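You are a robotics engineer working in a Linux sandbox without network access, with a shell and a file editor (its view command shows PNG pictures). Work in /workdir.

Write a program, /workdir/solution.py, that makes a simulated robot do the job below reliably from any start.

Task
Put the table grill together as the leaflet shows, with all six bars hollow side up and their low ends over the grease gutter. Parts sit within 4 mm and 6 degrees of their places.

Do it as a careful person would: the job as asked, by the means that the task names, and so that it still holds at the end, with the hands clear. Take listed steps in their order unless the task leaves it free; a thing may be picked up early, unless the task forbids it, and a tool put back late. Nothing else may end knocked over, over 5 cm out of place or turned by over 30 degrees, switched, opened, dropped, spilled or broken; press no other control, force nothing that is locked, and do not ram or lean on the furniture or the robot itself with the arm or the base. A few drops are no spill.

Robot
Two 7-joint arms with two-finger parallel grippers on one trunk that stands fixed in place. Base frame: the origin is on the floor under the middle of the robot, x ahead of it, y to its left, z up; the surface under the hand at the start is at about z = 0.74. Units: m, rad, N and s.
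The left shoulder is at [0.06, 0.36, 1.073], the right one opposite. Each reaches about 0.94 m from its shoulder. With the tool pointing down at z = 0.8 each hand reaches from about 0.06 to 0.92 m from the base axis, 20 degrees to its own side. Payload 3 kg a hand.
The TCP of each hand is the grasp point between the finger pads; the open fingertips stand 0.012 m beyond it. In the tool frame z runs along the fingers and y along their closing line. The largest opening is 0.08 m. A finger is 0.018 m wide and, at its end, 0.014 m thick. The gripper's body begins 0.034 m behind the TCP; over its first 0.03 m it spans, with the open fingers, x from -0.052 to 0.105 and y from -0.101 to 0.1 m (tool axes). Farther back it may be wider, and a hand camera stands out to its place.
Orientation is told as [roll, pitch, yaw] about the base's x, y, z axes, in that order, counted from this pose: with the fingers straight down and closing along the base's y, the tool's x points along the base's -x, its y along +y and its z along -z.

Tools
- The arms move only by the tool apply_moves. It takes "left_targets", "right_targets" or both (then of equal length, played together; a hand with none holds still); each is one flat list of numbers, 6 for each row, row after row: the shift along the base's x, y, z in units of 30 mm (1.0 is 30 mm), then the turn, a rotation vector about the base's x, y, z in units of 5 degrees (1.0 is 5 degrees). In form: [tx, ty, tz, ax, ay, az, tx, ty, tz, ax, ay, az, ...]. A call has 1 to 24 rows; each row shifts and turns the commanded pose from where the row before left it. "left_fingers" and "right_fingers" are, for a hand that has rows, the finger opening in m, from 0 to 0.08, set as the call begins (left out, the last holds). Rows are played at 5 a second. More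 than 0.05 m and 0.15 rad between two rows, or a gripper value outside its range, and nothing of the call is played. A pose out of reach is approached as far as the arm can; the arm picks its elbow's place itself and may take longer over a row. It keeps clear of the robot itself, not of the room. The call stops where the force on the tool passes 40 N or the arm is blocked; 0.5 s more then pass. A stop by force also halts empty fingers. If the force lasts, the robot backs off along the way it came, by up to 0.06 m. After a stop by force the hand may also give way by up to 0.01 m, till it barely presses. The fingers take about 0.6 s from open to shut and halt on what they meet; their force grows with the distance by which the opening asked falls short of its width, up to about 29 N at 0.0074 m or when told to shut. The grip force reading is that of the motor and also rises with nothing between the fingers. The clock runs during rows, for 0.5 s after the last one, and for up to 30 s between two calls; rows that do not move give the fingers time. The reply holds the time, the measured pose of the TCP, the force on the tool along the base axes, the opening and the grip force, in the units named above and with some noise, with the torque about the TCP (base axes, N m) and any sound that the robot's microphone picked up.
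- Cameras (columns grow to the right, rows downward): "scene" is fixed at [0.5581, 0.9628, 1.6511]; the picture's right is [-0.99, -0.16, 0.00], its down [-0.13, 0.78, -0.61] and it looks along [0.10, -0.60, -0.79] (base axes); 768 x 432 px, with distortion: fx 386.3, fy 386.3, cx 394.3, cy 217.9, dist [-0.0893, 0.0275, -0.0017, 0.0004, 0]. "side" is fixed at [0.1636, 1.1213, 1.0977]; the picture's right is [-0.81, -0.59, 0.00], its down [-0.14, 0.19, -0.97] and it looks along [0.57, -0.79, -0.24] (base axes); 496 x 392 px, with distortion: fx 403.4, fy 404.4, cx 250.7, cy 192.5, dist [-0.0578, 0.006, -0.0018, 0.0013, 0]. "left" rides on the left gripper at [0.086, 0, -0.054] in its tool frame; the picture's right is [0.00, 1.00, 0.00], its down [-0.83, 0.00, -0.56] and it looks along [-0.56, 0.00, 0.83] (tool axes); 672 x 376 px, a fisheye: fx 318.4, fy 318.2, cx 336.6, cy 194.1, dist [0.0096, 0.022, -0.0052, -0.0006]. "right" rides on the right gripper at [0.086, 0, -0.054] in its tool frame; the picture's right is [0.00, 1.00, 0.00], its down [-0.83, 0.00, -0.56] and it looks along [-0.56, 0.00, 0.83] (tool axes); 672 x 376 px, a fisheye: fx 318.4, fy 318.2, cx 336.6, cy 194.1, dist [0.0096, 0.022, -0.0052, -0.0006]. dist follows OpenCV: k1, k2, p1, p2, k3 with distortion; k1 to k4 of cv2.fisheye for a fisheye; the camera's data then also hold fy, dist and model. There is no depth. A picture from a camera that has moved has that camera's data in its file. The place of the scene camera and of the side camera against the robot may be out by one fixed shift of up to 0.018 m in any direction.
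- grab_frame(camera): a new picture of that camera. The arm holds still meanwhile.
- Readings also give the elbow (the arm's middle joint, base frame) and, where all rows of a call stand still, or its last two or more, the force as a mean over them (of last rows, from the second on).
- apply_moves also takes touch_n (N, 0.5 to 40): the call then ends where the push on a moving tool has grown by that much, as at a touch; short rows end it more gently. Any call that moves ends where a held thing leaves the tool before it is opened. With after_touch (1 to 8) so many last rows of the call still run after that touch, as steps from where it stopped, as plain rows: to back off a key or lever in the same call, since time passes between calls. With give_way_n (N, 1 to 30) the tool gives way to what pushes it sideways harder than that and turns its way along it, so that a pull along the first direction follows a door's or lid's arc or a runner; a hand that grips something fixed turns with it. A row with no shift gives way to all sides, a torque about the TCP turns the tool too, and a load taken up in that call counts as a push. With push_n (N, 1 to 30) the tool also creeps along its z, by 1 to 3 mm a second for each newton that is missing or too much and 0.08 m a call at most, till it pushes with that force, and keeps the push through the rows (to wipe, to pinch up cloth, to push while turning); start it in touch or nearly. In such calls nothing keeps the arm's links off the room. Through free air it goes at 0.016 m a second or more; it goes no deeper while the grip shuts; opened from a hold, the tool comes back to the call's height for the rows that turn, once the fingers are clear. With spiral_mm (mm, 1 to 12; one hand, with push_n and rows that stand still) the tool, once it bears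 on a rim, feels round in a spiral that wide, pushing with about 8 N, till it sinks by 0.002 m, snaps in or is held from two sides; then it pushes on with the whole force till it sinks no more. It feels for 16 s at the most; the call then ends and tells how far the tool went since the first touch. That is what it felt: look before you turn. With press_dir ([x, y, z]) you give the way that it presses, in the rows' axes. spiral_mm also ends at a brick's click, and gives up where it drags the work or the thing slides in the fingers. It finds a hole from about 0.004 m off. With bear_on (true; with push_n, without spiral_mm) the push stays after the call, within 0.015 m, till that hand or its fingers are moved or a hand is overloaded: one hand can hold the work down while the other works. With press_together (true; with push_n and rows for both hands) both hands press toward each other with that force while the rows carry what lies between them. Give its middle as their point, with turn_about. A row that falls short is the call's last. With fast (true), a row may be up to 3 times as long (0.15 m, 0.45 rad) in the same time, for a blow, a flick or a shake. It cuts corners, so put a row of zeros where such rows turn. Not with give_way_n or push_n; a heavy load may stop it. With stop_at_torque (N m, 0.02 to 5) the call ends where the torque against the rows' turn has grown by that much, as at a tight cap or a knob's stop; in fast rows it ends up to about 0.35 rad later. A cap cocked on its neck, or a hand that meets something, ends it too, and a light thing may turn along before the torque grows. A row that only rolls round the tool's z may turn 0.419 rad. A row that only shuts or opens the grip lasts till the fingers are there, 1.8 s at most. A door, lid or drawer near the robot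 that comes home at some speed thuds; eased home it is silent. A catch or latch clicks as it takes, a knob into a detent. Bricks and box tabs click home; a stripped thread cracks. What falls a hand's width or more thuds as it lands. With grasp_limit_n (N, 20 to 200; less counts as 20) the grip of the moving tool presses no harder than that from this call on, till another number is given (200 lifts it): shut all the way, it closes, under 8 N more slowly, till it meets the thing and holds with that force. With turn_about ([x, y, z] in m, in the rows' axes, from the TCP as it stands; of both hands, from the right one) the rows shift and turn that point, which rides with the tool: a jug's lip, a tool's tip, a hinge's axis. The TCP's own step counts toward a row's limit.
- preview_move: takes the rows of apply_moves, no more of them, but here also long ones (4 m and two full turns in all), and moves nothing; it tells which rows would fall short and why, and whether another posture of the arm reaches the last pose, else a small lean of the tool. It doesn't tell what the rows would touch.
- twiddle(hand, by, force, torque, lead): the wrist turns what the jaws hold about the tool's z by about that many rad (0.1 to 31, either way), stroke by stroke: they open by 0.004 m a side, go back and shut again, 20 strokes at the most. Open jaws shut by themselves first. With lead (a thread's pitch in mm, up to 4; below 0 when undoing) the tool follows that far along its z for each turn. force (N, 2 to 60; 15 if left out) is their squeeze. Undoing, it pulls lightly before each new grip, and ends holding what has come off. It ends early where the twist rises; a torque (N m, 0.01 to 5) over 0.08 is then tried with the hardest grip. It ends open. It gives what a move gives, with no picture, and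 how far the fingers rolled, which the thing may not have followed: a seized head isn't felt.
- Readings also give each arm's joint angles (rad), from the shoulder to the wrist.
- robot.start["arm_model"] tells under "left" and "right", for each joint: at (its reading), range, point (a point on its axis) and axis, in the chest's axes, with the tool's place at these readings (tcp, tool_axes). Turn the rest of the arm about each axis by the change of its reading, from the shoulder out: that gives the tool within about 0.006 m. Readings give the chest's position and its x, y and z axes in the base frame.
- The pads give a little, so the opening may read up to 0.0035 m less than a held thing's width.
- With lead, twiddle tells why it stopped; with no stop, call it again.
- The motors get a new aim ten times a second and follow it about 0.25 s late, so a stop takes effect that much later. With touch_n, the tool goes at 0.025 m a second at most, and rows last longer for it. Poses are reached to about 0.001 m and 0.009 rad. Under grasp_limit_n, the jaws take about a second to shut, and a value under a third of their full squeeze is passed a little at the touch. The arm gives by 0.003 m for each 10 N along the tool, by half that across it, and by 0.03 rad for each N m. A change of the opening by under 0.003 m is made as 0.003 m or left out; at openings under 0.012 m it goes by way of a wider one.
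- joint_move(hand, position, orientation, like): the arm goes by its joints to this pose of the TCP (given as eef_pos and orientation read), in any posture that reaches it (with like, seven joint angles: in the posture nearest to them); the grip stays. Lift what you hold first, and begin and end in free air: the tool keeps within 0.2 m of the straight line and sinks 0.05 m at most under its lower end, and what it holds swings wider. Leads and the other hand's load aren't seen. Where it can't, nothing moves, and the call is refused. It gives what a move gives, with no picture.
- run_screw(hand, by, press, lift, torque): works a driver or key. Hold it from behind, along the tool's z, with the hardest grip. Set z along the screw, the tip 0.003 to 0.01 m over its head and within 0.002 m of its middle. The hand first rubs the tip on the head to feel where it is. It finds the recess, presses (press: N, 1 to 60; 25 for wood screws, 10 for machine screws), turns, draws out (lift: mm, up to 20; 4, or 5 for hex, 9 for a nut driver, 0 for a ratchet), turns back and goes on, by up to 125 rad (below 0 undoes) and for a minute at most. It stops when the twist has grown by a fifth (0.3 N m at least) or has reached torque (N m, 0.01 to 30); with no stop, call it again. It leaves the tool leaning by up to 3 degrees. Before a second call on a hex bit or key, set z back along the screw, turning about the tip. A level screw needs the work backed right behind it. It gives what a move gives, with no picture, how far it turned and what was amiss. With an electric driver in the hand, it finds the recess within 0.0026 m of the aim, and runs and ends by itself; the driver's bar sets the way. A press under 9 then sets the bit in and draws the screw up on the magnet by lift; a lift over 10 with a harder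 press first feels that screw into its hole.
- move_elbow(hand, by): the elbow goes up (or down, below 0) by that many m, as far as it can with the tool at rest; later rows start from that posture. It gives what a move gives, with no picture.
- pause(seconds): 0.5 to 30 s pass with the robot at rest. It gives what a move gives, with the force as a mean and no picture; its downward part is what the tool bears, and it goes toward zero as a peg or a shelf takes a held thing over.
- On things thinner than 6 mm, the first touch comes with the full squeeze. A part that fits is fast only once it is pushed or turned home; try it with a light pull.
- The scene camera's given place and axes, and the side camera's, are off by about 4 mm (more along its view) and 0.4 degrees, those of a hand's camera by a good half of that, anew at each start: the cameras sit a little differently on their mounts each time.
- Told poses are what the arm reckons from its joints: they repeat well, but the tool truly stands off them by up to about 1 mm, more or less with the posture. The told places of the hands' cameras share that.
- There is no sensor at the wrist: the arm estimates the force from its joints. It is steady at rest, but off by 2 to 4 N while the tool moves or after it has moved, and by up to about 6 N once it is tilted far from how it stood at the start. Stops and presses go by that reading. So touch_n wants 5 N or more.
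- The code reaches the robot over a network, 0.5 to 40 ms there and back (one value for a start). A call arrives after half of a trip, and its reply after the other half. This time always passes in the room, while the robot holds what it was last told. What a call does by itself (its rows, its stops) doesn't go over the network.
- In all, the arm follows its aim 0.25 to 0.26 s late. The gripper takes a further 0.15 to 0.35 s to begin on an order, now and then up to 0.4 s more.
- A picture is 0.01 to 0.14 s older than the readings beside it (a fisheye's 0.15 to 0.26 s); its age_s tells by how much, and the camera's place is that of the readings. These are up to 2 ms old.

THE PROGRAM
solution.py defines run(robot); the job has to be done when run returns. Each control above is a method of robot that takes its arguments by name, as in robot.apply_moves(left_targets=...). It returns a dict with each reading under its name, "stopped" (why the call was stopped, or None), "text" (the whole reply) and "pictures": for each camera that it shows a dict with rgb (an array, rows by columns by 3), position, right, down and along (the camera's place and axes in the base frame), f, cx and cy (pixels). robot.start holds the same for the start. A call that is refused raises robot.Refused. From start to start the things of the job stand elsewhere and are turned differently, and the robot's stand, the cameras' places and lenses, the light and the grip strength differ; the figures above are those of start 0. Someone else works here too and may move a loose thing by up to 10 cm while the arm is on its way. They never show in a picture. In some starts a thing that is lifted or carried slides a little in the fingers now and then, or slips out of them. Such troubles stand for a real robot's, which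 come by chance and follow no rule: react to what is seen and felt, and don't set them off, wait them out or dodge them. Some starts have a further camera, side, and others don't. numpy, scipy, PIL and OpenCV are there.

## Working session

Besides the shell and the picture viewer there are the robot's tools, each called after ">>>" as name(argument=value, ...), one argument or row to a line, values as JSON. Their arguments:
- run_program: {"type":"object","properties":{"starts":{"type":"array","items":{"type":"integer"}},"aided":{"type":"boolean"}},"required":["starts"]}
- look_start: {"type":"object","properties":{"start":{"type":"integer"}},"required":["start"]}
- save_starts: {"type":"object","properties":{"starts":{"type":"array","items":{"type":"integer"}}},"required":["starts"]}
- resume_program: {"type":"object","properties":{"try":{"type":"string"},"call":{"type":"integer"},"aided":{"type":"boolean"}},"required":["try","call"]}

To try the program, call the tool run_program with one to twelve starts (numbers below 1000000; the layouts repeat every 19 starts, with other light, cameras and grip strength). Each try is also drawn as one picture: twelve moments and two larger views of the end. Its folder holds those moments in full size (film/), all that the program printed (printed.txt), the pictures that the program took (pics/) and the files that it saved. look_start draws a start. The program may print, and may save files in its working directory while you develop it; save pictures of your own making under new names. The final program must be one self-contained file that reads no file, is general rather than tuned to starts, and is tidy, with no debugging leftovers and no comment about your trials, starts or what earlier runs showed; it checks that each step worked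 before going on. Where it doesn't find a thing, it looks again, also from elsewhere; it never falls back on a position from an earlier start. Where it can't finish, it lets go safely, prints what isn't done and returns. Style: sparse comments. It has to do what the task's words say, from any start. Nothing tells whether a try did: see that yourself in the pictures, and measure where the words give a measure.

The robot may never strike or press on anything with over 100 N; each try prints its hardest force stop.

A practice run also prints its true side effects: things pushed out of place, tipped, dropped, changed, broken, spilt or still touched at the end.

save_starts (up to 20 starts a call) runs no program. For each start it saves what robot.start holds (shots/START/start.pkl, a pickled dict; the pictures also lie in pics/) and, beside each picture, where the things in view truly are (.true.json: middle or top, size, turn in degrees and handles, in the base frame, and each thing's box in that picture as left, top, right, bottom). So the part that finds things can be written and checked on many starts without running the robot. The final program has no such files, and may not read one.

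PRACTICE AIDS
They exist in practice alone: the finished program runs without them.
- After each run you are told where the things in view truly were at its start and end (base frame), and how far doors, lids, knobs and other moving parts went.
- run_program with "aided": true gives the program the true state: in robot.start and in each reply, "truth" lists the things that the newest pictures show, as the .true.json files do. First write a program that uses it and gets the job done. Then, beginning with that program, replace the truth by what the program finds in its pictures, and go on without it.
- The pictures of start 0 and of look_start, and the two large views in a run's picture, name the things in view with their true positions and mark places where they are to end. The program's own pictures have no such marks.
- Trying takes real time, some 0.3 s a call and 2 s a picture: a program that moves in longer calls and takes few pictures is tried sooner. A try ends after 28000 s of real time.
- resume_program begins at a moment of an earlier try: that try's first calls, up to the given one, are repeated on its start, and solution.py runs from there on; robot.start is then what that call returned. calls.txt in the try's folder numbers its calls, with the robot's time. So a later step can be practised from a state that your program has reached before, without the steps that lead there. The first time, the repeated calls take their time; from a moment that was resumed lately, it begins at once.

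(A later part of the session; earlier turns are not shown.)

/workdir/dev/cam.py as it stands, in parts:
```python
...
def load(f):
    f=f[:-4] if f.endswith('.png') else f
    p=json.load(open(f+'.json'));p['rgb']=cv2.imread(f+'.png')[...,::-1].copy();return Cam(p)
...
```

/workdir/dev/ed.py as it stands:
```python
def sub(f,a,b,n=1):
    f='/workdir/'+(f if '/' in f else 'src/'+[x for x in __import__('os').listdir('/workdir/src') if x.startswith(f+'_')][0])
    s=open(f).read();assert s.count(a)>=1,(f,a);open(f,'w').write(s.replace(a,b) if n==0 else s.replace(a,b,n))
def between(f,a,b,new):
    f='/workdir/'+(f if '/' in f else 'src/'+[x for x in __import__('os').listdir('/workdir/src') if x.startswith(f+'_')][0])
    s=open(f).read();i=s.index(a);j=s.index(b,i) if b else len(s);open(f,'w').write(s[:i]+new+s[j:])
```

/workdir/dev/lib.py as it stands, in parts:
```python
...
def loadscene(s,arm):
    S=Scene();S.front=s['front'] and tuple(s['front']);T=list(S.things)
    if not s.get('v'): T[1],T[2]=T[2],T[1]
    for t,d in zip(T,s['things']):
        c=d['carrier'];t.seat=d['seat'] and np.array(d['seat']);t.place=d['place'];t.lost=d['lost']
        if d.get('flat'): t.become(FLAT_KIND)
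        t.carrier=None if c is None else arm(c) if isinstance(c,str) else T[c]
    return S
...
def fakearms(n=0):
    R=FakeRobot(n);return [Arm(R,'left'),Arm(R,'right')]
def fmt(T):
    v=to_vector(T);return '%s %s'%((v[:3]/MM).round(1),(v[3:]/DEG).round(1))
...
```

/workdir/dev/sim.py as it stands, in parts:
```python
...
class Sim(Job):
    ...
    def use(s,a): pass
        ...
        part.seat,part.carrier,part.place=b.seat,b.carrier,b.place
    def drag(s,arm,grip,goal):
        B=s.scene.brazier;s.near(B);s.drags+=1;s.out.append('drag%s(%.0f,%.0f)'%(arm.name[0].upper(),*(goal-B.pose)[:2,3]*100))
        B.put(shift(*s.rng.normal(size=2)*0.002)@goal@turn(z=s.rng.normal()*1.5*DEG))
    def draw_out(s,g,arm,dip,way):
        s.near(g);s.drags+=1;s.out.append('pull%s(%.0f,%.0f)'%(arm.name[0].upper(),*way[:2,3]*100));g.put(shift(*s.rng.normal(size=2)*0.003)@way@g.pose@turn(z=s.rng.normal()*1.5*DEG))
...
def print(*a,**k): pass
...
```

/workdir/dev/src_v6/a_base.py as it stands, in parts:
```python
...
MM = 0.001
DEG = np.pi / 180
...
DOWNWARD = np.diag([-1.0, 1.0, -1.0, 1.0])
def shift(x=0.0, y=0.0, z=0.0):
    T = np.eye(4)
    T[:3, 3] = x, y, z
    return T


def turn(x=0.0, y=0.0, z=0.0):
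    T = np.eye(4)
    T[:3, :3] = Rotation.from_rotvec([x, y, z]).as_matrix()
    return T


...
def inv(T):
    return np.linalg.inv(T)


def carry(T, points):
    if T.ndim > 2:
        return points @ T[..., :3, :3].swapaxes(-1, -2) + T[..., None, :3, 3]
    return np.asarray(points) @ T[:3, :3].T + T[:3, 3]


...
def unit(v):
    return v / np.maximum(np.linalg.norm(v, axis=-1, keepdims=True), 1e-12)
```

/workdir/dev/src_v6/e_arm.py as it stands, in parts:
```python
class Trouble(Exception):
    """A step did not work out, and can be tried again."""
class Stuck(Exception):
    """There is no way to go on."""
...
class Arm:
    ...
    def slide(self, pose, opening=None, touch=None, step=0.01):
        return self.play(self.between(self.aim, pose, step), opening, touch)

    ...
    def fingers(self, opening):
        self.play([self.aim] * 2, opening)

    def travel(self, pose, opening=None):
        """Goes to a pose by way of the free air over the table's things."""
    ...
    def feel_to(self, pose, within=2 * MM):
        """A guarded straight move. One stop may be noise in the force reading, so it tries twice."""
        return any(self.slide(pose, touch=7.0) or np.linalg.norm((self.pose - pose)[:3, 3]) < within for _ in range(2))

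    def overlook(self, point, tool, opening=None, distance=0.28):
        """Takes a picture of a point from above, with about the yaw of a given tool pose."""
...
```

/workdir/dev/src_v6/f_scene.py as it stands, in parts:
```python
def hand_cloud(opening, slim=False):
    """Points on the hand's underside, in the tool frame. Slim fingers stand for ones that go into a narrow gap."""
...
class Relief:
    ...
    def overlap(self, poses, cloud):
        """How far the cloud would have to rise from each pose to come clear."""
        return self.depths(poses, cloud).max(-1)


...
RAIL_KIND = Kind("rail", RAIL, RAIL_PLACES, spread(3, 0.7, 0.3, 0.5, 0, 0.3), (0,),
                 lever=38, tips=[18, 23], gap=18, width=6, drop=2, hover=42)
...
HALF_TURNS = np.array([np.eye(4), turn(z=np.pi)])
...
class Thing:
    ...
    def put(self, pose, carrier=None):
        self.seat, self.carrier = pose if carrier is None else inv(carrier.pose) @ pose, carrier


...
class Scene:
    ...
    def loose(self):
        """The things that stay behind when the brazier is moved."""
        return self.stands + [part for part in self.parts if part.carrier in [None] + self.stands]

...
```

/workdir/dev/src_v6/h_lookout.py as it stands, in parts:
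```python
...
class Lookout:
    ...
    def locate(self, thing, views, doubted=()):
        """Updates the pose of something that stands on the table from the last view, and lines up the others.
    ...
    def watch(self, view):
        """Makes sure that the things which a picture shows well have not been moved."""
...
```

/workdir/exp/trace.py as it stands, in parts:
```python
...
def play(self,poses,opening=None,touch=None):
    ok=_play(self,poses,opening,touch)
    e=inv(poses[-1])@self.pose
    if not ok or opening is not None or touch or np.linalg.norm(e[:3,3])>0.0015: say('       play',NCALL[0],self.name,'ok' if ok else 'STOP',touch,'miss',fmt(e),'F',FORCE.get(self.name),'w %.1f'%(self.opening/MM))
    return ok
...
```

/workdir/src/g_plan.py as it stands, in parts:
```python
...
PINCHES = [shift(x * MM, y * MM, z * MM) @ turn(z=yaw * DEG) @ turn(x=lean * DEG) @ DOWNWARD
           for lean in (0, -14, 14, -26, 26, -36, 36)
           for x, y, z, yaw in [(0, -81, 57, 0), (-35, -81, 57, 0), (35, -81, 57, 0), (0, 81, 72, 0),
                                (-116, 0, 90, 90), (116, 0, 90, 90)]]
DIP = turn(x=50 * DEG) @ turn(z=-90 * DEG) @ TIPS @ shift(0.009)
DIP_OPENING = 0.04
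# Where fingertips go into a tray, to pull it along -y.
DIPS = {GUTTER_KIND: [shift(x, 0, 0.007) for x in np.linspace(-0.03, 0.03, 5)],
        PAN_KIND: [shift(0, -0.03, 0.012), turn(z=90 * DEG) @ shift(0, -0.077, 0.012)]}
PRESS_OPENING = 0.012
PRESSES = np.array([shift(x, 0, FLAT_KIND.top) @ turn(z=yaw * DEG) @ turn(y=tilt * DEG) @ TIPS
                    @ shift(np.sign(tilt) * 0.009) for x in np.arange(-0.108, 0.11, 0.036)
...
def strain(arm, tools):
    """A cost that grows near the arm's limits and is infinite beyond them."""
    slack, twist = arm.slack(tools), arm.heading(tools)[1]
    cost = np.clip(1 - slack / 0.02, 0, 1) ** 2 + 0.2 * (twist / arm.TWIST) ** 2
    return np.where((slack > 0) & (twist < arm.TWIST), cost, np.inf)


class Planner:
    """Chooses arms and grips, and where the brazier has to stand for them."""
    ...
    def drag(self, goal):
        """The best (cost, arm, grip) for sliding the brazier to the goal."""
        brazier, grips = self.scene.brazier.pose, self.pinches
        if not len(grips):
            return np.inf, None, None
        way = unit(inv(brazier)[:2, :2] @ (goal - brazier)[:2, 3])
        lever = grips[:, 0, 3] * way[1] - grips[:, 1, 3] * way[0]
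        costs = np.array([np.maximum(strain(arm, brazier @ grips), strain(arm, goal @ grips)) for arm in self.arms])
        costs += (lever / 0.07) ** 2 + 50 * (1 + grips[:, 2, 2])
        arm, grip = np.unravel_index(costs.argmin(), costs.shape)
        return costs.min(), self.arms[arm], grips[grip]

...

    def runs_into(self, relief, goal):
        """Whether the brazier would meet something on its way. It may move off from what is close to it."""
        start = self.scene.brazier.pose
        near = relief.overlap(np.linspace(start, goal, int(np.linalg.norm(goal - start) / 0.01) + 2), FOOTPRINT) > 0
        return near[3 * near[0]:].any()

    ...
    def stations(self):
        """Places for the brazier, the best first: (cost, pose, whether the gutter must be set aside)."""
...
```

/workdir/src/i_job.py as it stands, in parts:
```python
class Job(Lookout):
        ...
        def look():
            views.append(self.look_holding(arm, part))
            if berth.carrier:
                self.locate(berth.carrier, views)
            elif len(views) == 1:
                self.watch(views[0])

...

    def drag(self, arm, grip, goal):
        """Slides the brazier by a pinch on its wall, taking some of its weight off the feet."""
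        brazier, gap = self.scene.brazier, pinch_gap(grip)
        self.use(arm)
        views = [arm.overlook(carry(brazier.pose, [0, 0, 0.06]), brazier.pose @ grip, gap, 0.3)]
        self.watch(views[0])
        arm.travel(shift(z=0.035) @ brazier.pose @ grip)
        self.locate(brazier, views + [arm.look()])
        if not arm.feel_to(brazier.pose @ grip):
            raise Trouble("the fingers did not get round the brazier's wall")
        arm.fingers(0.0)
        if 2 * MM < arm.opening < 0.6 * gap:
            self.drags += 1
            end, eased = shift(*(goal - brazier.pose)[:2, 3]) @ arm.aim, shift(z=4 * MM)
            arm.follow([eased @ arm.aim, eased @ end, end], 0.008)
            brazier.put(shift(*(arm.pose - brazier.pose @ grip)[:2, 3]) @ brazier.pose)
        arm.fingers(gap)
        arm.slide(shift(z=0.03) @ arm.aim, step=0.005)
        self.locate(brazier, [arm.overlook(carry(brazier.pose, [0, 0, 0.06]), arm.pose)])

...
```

```bash
cd /workdir/dev; pkill -f sim.py; cp src_v6/g_plan.py src_v6/i_job.py ../src/; python3 - <<'E'
from ed import *
sub('g','''DIP_OPENING = 0.04
''','''DIP_OPENING = 0.04
PINCH_OPENING = 0.016
# Where fingertips go behind a wall of the brazier, which reaches further than a pinch but can only pull.
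HOOKS = [turn(z=yaw * DEG) @ shift(0, (24 - wall) * MM, (top - 14) * MM) @ DIP
         for yaw, wall, top in ((0, 83, 62), (180, 83, 80), (90, 118, 98), (-90, 118, 98))]
''')
between('g','''        """The best (cost, arm, grip) for sliding the brazier''','''    def runs_into''','''        """The best (cost, arm, grip, whether it only hooks) for sliding the brazier to the goal."""
        brazier = self.scene.brazier.pose
        way = unit(inv(brazier)[:2, :2] @ (goal - brazier)[:2, 3])
        options = [(np.inf, None, None, False)]
        for arm, (grip, hooks) in itertools.product(self.arms, self.handholds):
            if not hooks or way @ unit(grip[:2, 2]) < -0.95:
                lever = abs(grip[0, 3] * way[1] - grip[1, 3] * way[0])
                awkward = (lever / 0.07) ** 2 + (8 if hooks else 50 * (1 + grip[2, 2]))
                options.append((strain(arm, np.array([brazier, goal]) @ grip).max() + awkward, arm, grip, hooks))
        return min(options, key=lambda option: option[0])

    @functools.cached_property
    def handholds(self):
        scene = self.scene
        riders, pose = scene.riders(scene.brazier), scene.brazier.pose
        grips = PINCHES + [part.seat @ shift(x, 0, 0.032) @ DOWNWARD for part in riders
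                           if part.kind is RAIL_KIND and part.place is not None for x in np.arange(-0.09, 0.1, 0.018)]
        holds = [(grip @ half, False) for grip in grips for half in HALF_TURNS] + [(hook, True) for hook in HOOKS]
        hands = {False: hand_cloud(PINCH_OPENING, slim=True), True: hand_cloud(DIP_OPENING)}
        relief = scene.relief(scene.loose() + [scene.brazier] + riders)
        return [(grip, hooks) for grip, hooks in holds if relief.overlap(pose @ grip, hands[hooks]) < 0]

''')
between('i','''    def drag(self, arm, grip, goal):''','''    def draw_out(''','''    def drag(self, arm, grip, hooks, goal):
        """Slides the brazier by fingers hooked behind its wall, or by a pinch that takes some weight off its feet."""
        brazier, opening = self.scene.brazier, DIP_OPENING if hooks else PINCH_OPENING
        self.use(arm)
        views = [arm.overlook(carry(brazier.pose, [0, 0, 0.06]), brazier.pose @ grip, opening, 0.3)]
        self.watch(views[0])
        arm.travel(shift(z=0.035) @ brazier.pose @ grip)
        self.locate(brazier, views + [arm.look()])
        if not arm.feel_to(brazier.pose @ grip):
            raise Trouble("the fingers did not get round the brazier's wall")
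        arm.fingers(opening if hooks else 0.0)
        if hooks or 2 * MM < arm.opening < 8 * MM:
            self.drags += 1
            end, eased = shift(*(goal - brazier.pose)[:2, 3]) @ arm.aim, shift(z=0 if hooks else 4 * MM)
            arm.follow([eased @ arm.aim, eased @ end, end], 0.008)
            brazier.put(shift(*(arm.pose - brazier.pose @ grip)[:2, 3]) @ brazier.pose)
        arm.fingers(opening)
        arm.slide(shift(z=0.03) @ arm.aim, step=0.005)
        self.locate(brazier, [arm.overlook(carry(brazier.pose, [0, 0, 0.06]), arm.pose)])

''')
sub('dev/sim.py','def drag(s,arm,grip,goal)','def drag(s,arm,grip,hooks,goal)')
sub('dev/sim.py',"'drag%s(%.0f,%.0f)'%(","'%s%s(%.0f,%.0f)'%('HOOK' if hooks else 'drag',")
E
cat > t74.py <<'E'
from lib import *
arms=fakearms(7)
s=json.load(open('/workdir/runs/066_start102/snaps.json'))[-1]
S=loadscene(s,None);B=S.brazier.pose
for d in (0,0.02,0.04,0.06):
    S.brazier.put(shift(d)@B);P=Planner(S,arms);t=time.time();st=P.stations()[0];print(d,sum(h for g,h in P.handholds),st[0],fmt(st[1]),fmt(P.drag(st[1])[2]) if st[0]<1000 else None,time.time()-t)
E
OMP_NUM_THREADS=1 python3 t74.py; cd ..; cat > exp/x21.py <<'E'
PINCHES[:]=[]
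_drag=Job.drag
def drag(self,arm,grip,hooks,goal):
    b=self.scene.brazier.pose;print('way',fmt(inv(b)@goal))
    _drag(self,arm,grip,hooks,goal);print(fmt(grip),'miss',fmt(inv(goal)@self.scene.brazier.pose));raise Stuck('enough')
Job.drag=drag
Planner.DRAG=-8
_follow=Arm.follow
def follow(self,corners,step):
    if step!=0.008: return _follow(self,corners,step)
    path=sum((self.between(a, b, step) for a, b in zip([self.aim] + corners, corners)), []);k=len(path)//2
    self.play(path[:k]);T=[t for t in self.robot.grab_frame(camera='scene')['truth'] if 'brazier' in t['name']];print('mid',FORCE[self.name],[(t['centre'],t['yaw'],t['tilt']) for t in T])
    return self.play(path[k:])
Arm.follow=follow
E
dev/build.sh exp/common.py exp/trace.py exp/x21.py
```

```text
0 3 45013.94426536154 [973.2 145.1 739.5] [ -0.   -0.  -92.8] None 0.49659156799316406
0.02 3 45015.68057146796 [993.2 145.1 739.5] [ -0.   -0.  -92.8] None 0.37727785110473633
0.04 3 45113.16358263091 [1013.2  145.1  739.5] [ -0.   -0.  -92.8] None 0.3839254379272461
0.06 3 45400.0 [1033.2  145.1  739.5] [ -0.   -0.  -92.8] None 0.34607958793640137
1836 solution.py
```

>>> run_program(
  starts=[102,105,103],
  aided=true,
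)

```text
start 102: the program ran to its end; ended at 76 s after 30 calls; force stops 0; side effects: none; picture: runs/069_start102/film.png
truly, at the start (base frame, m): table brazier middle [0.899, 0.104, 0.789], turned -93.0 degrees; coal pan middle [0.833, 0.521, 0.754], turned 164.0 degrees; grease gutter middle [0.684, 0.273, 0.75], turned -99.0 degrees; notched rail middle [0.864, 0.37, 0.771], turned -4.0 degrees; notched rail middle [0.861, 0.32, 0.771], turned -4.0 degrees; grill bar middle [0.773, -0.115, 0.769], turned -98.0 degrees; grill bar middle [0.767, -0.155, 0.769], turned -98.0 degrees; grill bar middle [0.762, -0.194, 0.769], turned -98.0 degrees; grill bar middle [0.756, -0.234, 0.769], turned -98.0 degrees; grill bar middle [0.751, -0.274, 0.769], turned -98.0 degrees; grill bar middle [0.746, -0.313, 0.769], turned -98.0 degrees; notched block middle [0.759, -0.214, 0.754], turned -98.0 degrees; slotted block middle [0.862, 0.345, 0.752], turned -94.0 degrees
truly, at the end (base frame, m): table brazier middle [0.899, 0.104, 0.789], turned -93.0 degrees; coal pan middle [0.833, 0.521, 0.754], turned 164.0 degrees; grease gutter middle [0.684, 0.273, 0.75], turned -99.0 degrees; notched rail middle [0.864, 0.37, 0.771], turned -4.0 degrees; notched rail middle [0.861, 0.32, 0.771], turned -4.0 degrees; grill bar middle [0.773, -0.115, 0.769], turned -98.0 degrees; grill bar middle [0.767, -0.155, 0.769], turned -98.0 degrees; grill bar middle [0.762, -0.194, 0.769], turned -98.0 degrees; grill bar middle [0.756, -0.234, 0.769], turned -98.0 degrees; grill bar middle [0.751, -0.274, 0.769], turned -98.0 degrees; grill bar middle [0.746, -0.313, 0.769], turned -98.0 degrees
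Stopping: no arm can take a coal pan to its place.
Not in place: 1 x coal pan, 2 x rail, 1 x gutter, 6 x bar
real 73 cpu 22

start 105: the program ran to its end; ended at 148 s after 65 calls; force stops 0; side effects: none; picture: runs/069_start105/film.png
truly, at the start (base frame, m): table brazier middle [0.823, 0.221, 0.789], turned 80.0 degrees; coal pan middle [0.765, 0.692, 0.754], turned 153.0 degrees; grease gutter middle [0.646, 0.213, 0.75], turned -92.0 degrees; notched rail middle [0.751, 0.51, 0.771], turned 3.0 degrees; notched rail middle [0.753, 0.46, 0.771], turned 3.0 degrees; grill bar middle [0.791, -0.05, 0.769], turned -120.0 degrees; grill bar middle [0.771, -0.084, 0.769], turned -120.0 degrees; grill bar middle [0.751, -0.119, 0.769], turned -120.0 degrees; grill bar middle [0.731, -0.154, 0.769], turned -120.0 degrees; grill bar middle [0.711, -0.188, 0.769], turned -120.0 degrees; grill bar middle [0.691, -0.223, 0.769], turned -120.0 degrees; notched block middle [0.741, -0.136, 0.754], turned -120.0 degrees
truly, at the end (base frame, m): table brazier middle [0.823, 0.221, 0.789], turned 80.0 degrees; coal pan middle [0.765, 0.692, 0.754], turned 153.0 degrees; grease gutter middle [0.624, 0.676, 0.75], turned -90.0 degrees; notched rail middle [0.751, 0.51, 0.771], turned 3.0 degrees; notched rail middle [0.753, 0.46, 0.771], turned 3.0 degrees; grill bar middle [0.791, -0.05, 0.769], turned -120.0 degrees; grill bar middle [0.771, -0.084, 0.769], turned -120.0 degrees; grill bar middle [0.751, -0.119, 0.769], turned -120.0 degrees; grill bar middle [0.731, -0.154, 0.769], turned -120.0 degrees; grill bar middle [0.711, -0.188, 0.769], turned -120.0 degrees; grill bar middle [0.691, -0.223, 0.769], turned -120.0 degrees
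way [-17.2  98.5  -0. ] [ 0.  0. -0.]
mid [-0.4 -0.2  0.2] [([0.823, 0.221, 0.789], 80.0, 0)]
[ 0.  62.4 80.6] [ 97.5 -97.5  45.5] miss [ 18.6 -97.5  -0. ] [ 0. -0.  0.]
Stopping: enough.
Not in place: 1 x coal pan, 2 x rail, 1 x gutter, 6 x bar
real 127 cpu 25

start 103: the program ran to its end; ended at 156 s after 66 calls; force stops 0; side effects: none; picture: runs/069_start103/film.png
truly, at the start (base frame, m): table brazier middle [0.781, 0.201, 0.789], turned 0.0 degrees; coal pan middle [0.662, 0.708, 0.754], turned -67.0 degrees; grease gutter middle [0.711, 0.34, 0.75], turned -4.0 degrees; notched rail middle [0.785, 0.512, 0.771], turned 4.0 degrees; notched rail middle [0.788, 0.462, 0.771], turned 4.0 degrees; grill bar middle [0.639, -0.035, 0.769], turned -56.0 degrees; grill bar middle [0.661, -0.068, 0.769], turned -56.0 degrees; grill bar middle [0.683, -0.102, 0.769], turned -56.0 degrees; grill bar middle [0.706, -0.135, 0.769], turned -56.0 degrees; grill bar middle [0.728, -0.168, 0.769], turned -56.0 degrees; grill bar middle [0.75, -0.202, 0.769], turned -56.0 degrees; notched block middle [0.695, -0.118, 0.754], turned -56.0 degrees
truly, at the end (base frame, m): table brazier middle [0.667, 0.186, 0.789], turned 0.0 degrees; coal pan middle [0.662, 0.708, 0.754], turned -67.0 degrees; grease gutter middle [0.775, 0.397, 0.75], turned 0.0 degrees; notched rail middle [0.785, 0.512, 0.771], turned 4.0 degrees; notched rail middle [0.788, 0.462, 0.771], turned 4.0 degrees; grill bar middle [0.639, -0.035, 0.769], turned -56.0 degrees; grill bar middle [0.661, -0.068, 0.769], turned -56.0 degrees; grill bar middle [0.683, -0.102, 0.769], turned -56.0 degrees; grill bar middle [0.706, -0.135, 0.769], turned -56.0 degrees; grill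 bar middle [0.728, -0.168, 0.769], turned -56.0 degrees; grill bar middle [0.75, -0.202, 0.769], turned -56.0 degrees
way [-119.9  -20.5    0. ] [0. 0. 0.]
mid [6.9 3.5 6.4] [([0.732, 0.194, 0.789], -1.0, 0)]
[-97.4  -0.   98.6] [163.1   0.   76.1] miss [ 7.1  5.1 -0.6] [ 0.  -0.   0.1]
Stopping: enough.
Not in place: 1 x coal pan, 2 x rail, 1 x gutter, 6 x bar
real 133 cpu 25
```

```bash
cd /workdir && ls && ls dev exp src && wc -l src/* && diff -r src dev/src_v6
```

```text
dev
exp
pics
runs
shots
solution.py
src
start0
dev:
build.sh
cal_ref.pkl
cam.py
cases_b.pkl
cases_br.pkl
crop.py
ctx.sh
e1.py
ed.py
end037.txt
end042.txt
end050.txt
end062.txt
end063.txt
ends037.png
final_v1.py
final_v2.py
final_v3.py
final_v4.py
final_v5.py
final_v6.py
fitdims.py
grade.py
grade2.py
grips.py
leaf.npy
lib.py
m1.png
m2.png
mkcases.py
mkresume.py
mont.py
o.txt
o1.txt
o2.txt
o3.txt
overview.py
overview.txt
p1.py
p2.py
p3.py
rect.py
rivals0.pkl
rivals1.pkl
s1.txt
s_bra.txt
s_gut.txt
s_none.txt
s_pan.txt
show.py
sim.py
src_old
src_v3
src_v4
src_v5
src_v5a
src_v6
t1.py
t10.py
t11.py
t12.py
t13.py
t14.py
t15.py
t16.py
t17.py
t18.py
t19.py
t2.py
t20.py
t21.py
t22.py
t23.py
t24.py
t25.py
t26.py
t27.py
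t28.py
t29.py
t3.py
t30.py
t31.py
t32.py
t33.py
t34.py
t35.py
t36.py
t37.py
t4.py
t40.py
t41.py
t42.py
t43.py
t44.py
t45.py
t46.py
t47.py
t48.py
t49.py
t5.py
t50.py
t51.py
t52.py
t53.py
t54.py
t55.py
t56.py
t57.py
t58.py
t59.py
t6.py
t60.py
t61.py
t62.py
t63.py
t64.py
t65.py
t66.py
t67.py
t68.py
t69.py
t7.py
t70.py
t71.py
t72.py
t73.py
t74.py
t8.py
t9.py
topmap.py
xlib.py

exp:
common.py
e1.py
fresh.py
raw1.py
state.py
trace.py
x1.py
x10.py
x11.py
x12.py
x13.py
x14.py
x15.py
x16.py
x17.py
x18.py
x19.py
x2.py
x20.py
x21.py
x9.py

src:
a_base.py
b_shapes.py
c_parts.py
d_vision.py
e_arm.py
f_scene.py
g_plan.py
h_lookout.py
i_job.py
   55 src/a_base.py
   89 src/b_shapes.py
  129 src/c_parts.py
  274 src/d_vision.py
  133 src/e_arm.py
  250 src/f_scene.py
  315 src/g_plan.py
  146 src/h_lookout.py
  299 src/i_job.py
 1690 total
diff -r src/g_plan.py dev/src_v6/g_plan.py
12,15d11
< PINCH_OPENING = 0.016
< # Where fingertips go behind a wall of the brazier, which reaches further than a pinch but can only pull.
< HOOKS = [turn(z=yaw * DEG) @ shift(0, (24 - wall) * MM, (top - 14) * MM) @ DIP
<          for yaw, wall, top in ((0, 83, 62), (180, 83, 80), (90, 118, 98), (-90, 118, 98))]
105c101
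<         """The best (cost, arm, grip, whether it only hooks) for sliding the brazier to the goal."""
---
>         """The best (cost, arm, grip) for sliding the brazier to the goal."""
108,113c104,108
<         options = [(np.inf, None, None, False)]
<         for arm, (grip, hooks) in itertools.product(self.arms, self.handholds):
<             if not hooks or way @ unit(grip[:2, 2]) < -0.95:
<                 lever = abs(grip[0, 3] * way[1] - grip[1, 3] * way[0])
<                 awkward = (lever / 0.07) ** 2 + (8 if hooks else 50 * (1 + grip[2, 2]))
<                 options.append((strain(arm, np.array([brazier, goal]) @ grip).max() + awkward, arm, grip, hooks))
---
>         options = [(np.inf, None, None)]
>         for arm, grip in itertools.product(self.arms, self.pinches):
>             lever = abs(grip[0, 3] * way[1] - grip[1, 3] * way[0])
>             cost = strain(arm, np.array([brazier, goal]) @ grip).max() + (lever / 0.07) ** 2 + 50 * (1 + grip[2, 2])
>             options.append((cost, arm, grip))
117c112
<     def handholds(self):
---
>     def pinches(self):
119c114
<         riders, pose = scene.riders(scene.brazier), scene.brazier.pose
---
>         riders = scene.riders(scene.brazier)
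122,123c117
<         holds = [(grip @ half, False) for grip in grips for half in HALF_TURNS] + [(hook, True) for hook in HOOKS]
<         hands = {False: hand_cloud(PINCH_OPENING, slim=True), True: hand_cloud(DIP_OPENING)}
---
>         grips = np.array([grip @ half for grip in grips for half in HALF_TURNS])
125c119
<         return [(grip, hooks) for grip, hooks in holds if relief.overlap(pose @ grip, hands[hooks]) < 0]
---
>         return grips[relief.overlap(scene.brazier.pose @ grips, hand_cloud(0.016, slim=True)) < 0]
diff -r src/i_job.py dev/src_v6/i_job.py
171,173c171,173
<     def drag(self, arm, grip, hooks, goal):
<         """Slides the brazier by fingers hooked behind its wall, or by a pinch that takes some weight off its feet."""
<         brazier, opening = self.scene.brazier, DIP_OPENING if hooks else PINCH_OPENING
---
>     def drag(self, arm, grip, goal):
>         """Slides the brazier by a pinch on its wall, taking some of its weight off the feet."""
>         brazier = self.scene.brazier
175c175
<         views = [arm.overlook(carry(brazier.pose, [0, 0, 0.06]), brazier.pose @ grip, opening, 0.3)]
---
>         views = [arm.overlook(carry(brazier.pose, [0, 0, 0.06]), brazier.pose @ grip, 0.016, 0.3)]
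181,182c181,182
<         arm.fingers(opening if hooks else 0.0)
<         if hooks or 2 * MM < arm.opening < 8 * MM:
---
>         arm.fingers(0.0)
>         if 2 * MM < arm.opening < 8 * MM:
184c184
<             end, eased = shift(*(goal - brazier.pose)[:2, 3]) @ arm.aim, shift(z=0 if hooks else 4 * MM)
---
>             end, eased = shift(*(goal - brazier.pose)[:2, 3]) @ arm.aim, shift(z=4 * MM)
187c187
<         arm.fingers(opening)
---
>         arm.fingers(0.016)
```

```bash
cd /workdir && cat dev/t74.py && cat exp/x21.py && cat dev/build.sh && ls runs | tail -20
```

```text
from lib import *
arms=fakearms(7)
s=json.load(open('/workdir/runs/066_start102/snaps.json'))[-1]
S=loadscene(s,None);B=S.brazier.pose
for d in (0,0.02,0.04,0.06):
    S.brazier.put(shift(d)@B);P=Planner(S,arms);t=time.time();st=P.stations()[0];print(d,sum(h for g,h in P.handholds),st[0],fmt(st[1]),fmt(P.drag(st[1])[2]) if st[0]<1000 else None,time.time()-t)
PINCHES[:]=[]
_drag=Job.drag
def drag(self,arm,grip,hooks,goal):
    b=self.scene.brazier.pose;print('way',fmt(inv(b)@goal))
    _drag(self,arm,grip,hooks,goal);print(fmt(grip),'miss',fmt(inv(goal)@self.scene.brazier.pose));raise Stuck('enough')
Job.drag=drag
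Planner.DRAG=-8
_follow=Arm.follow
def follow(self,corners,step):
    if step!=0.008: return _follow(self,corners,step)
    path=sum((self.between(a, b, step) for a, b in zip([self.aim] + corners, corners)), []);k=len(path)//2
    self.play(path[:k]);T=[t for t in self.robot.grab_frame(camera='scene')['truth'] if 'brazier' in t['name']];print('mid',FORCE[self.name],[(t['centre'],t['yaw'],t['tilt']) for t in T])
    return self.play(path[k:])
Arm.follow=follow
#!/bin/bash
# usage: build.sh [extra files...]
cd /workdir
python3 - "$@" <<'P'
import sys,glob
parts=[open(f).read().strip('\n') for f in sorted(glob.glob('/workdir/src/[a-z]_*.py'))+sys.argv[1:]]
open('/workdir/solution.py','w').write('\n\n\n'.join(parts)+'\n')
P
python3 -m py_compile solution.py; rm -rf __pycache__; wc -l solution.py
065_start371
065_start372
065_start373
065_start374
065_start375
066_start100
066_start101
066_start102
066_start103
066_start104
066_start105
066_start106
066_start107
067_start102
068_start102
068_start103
068_start105
069_start102
069_start103
069_start105
```

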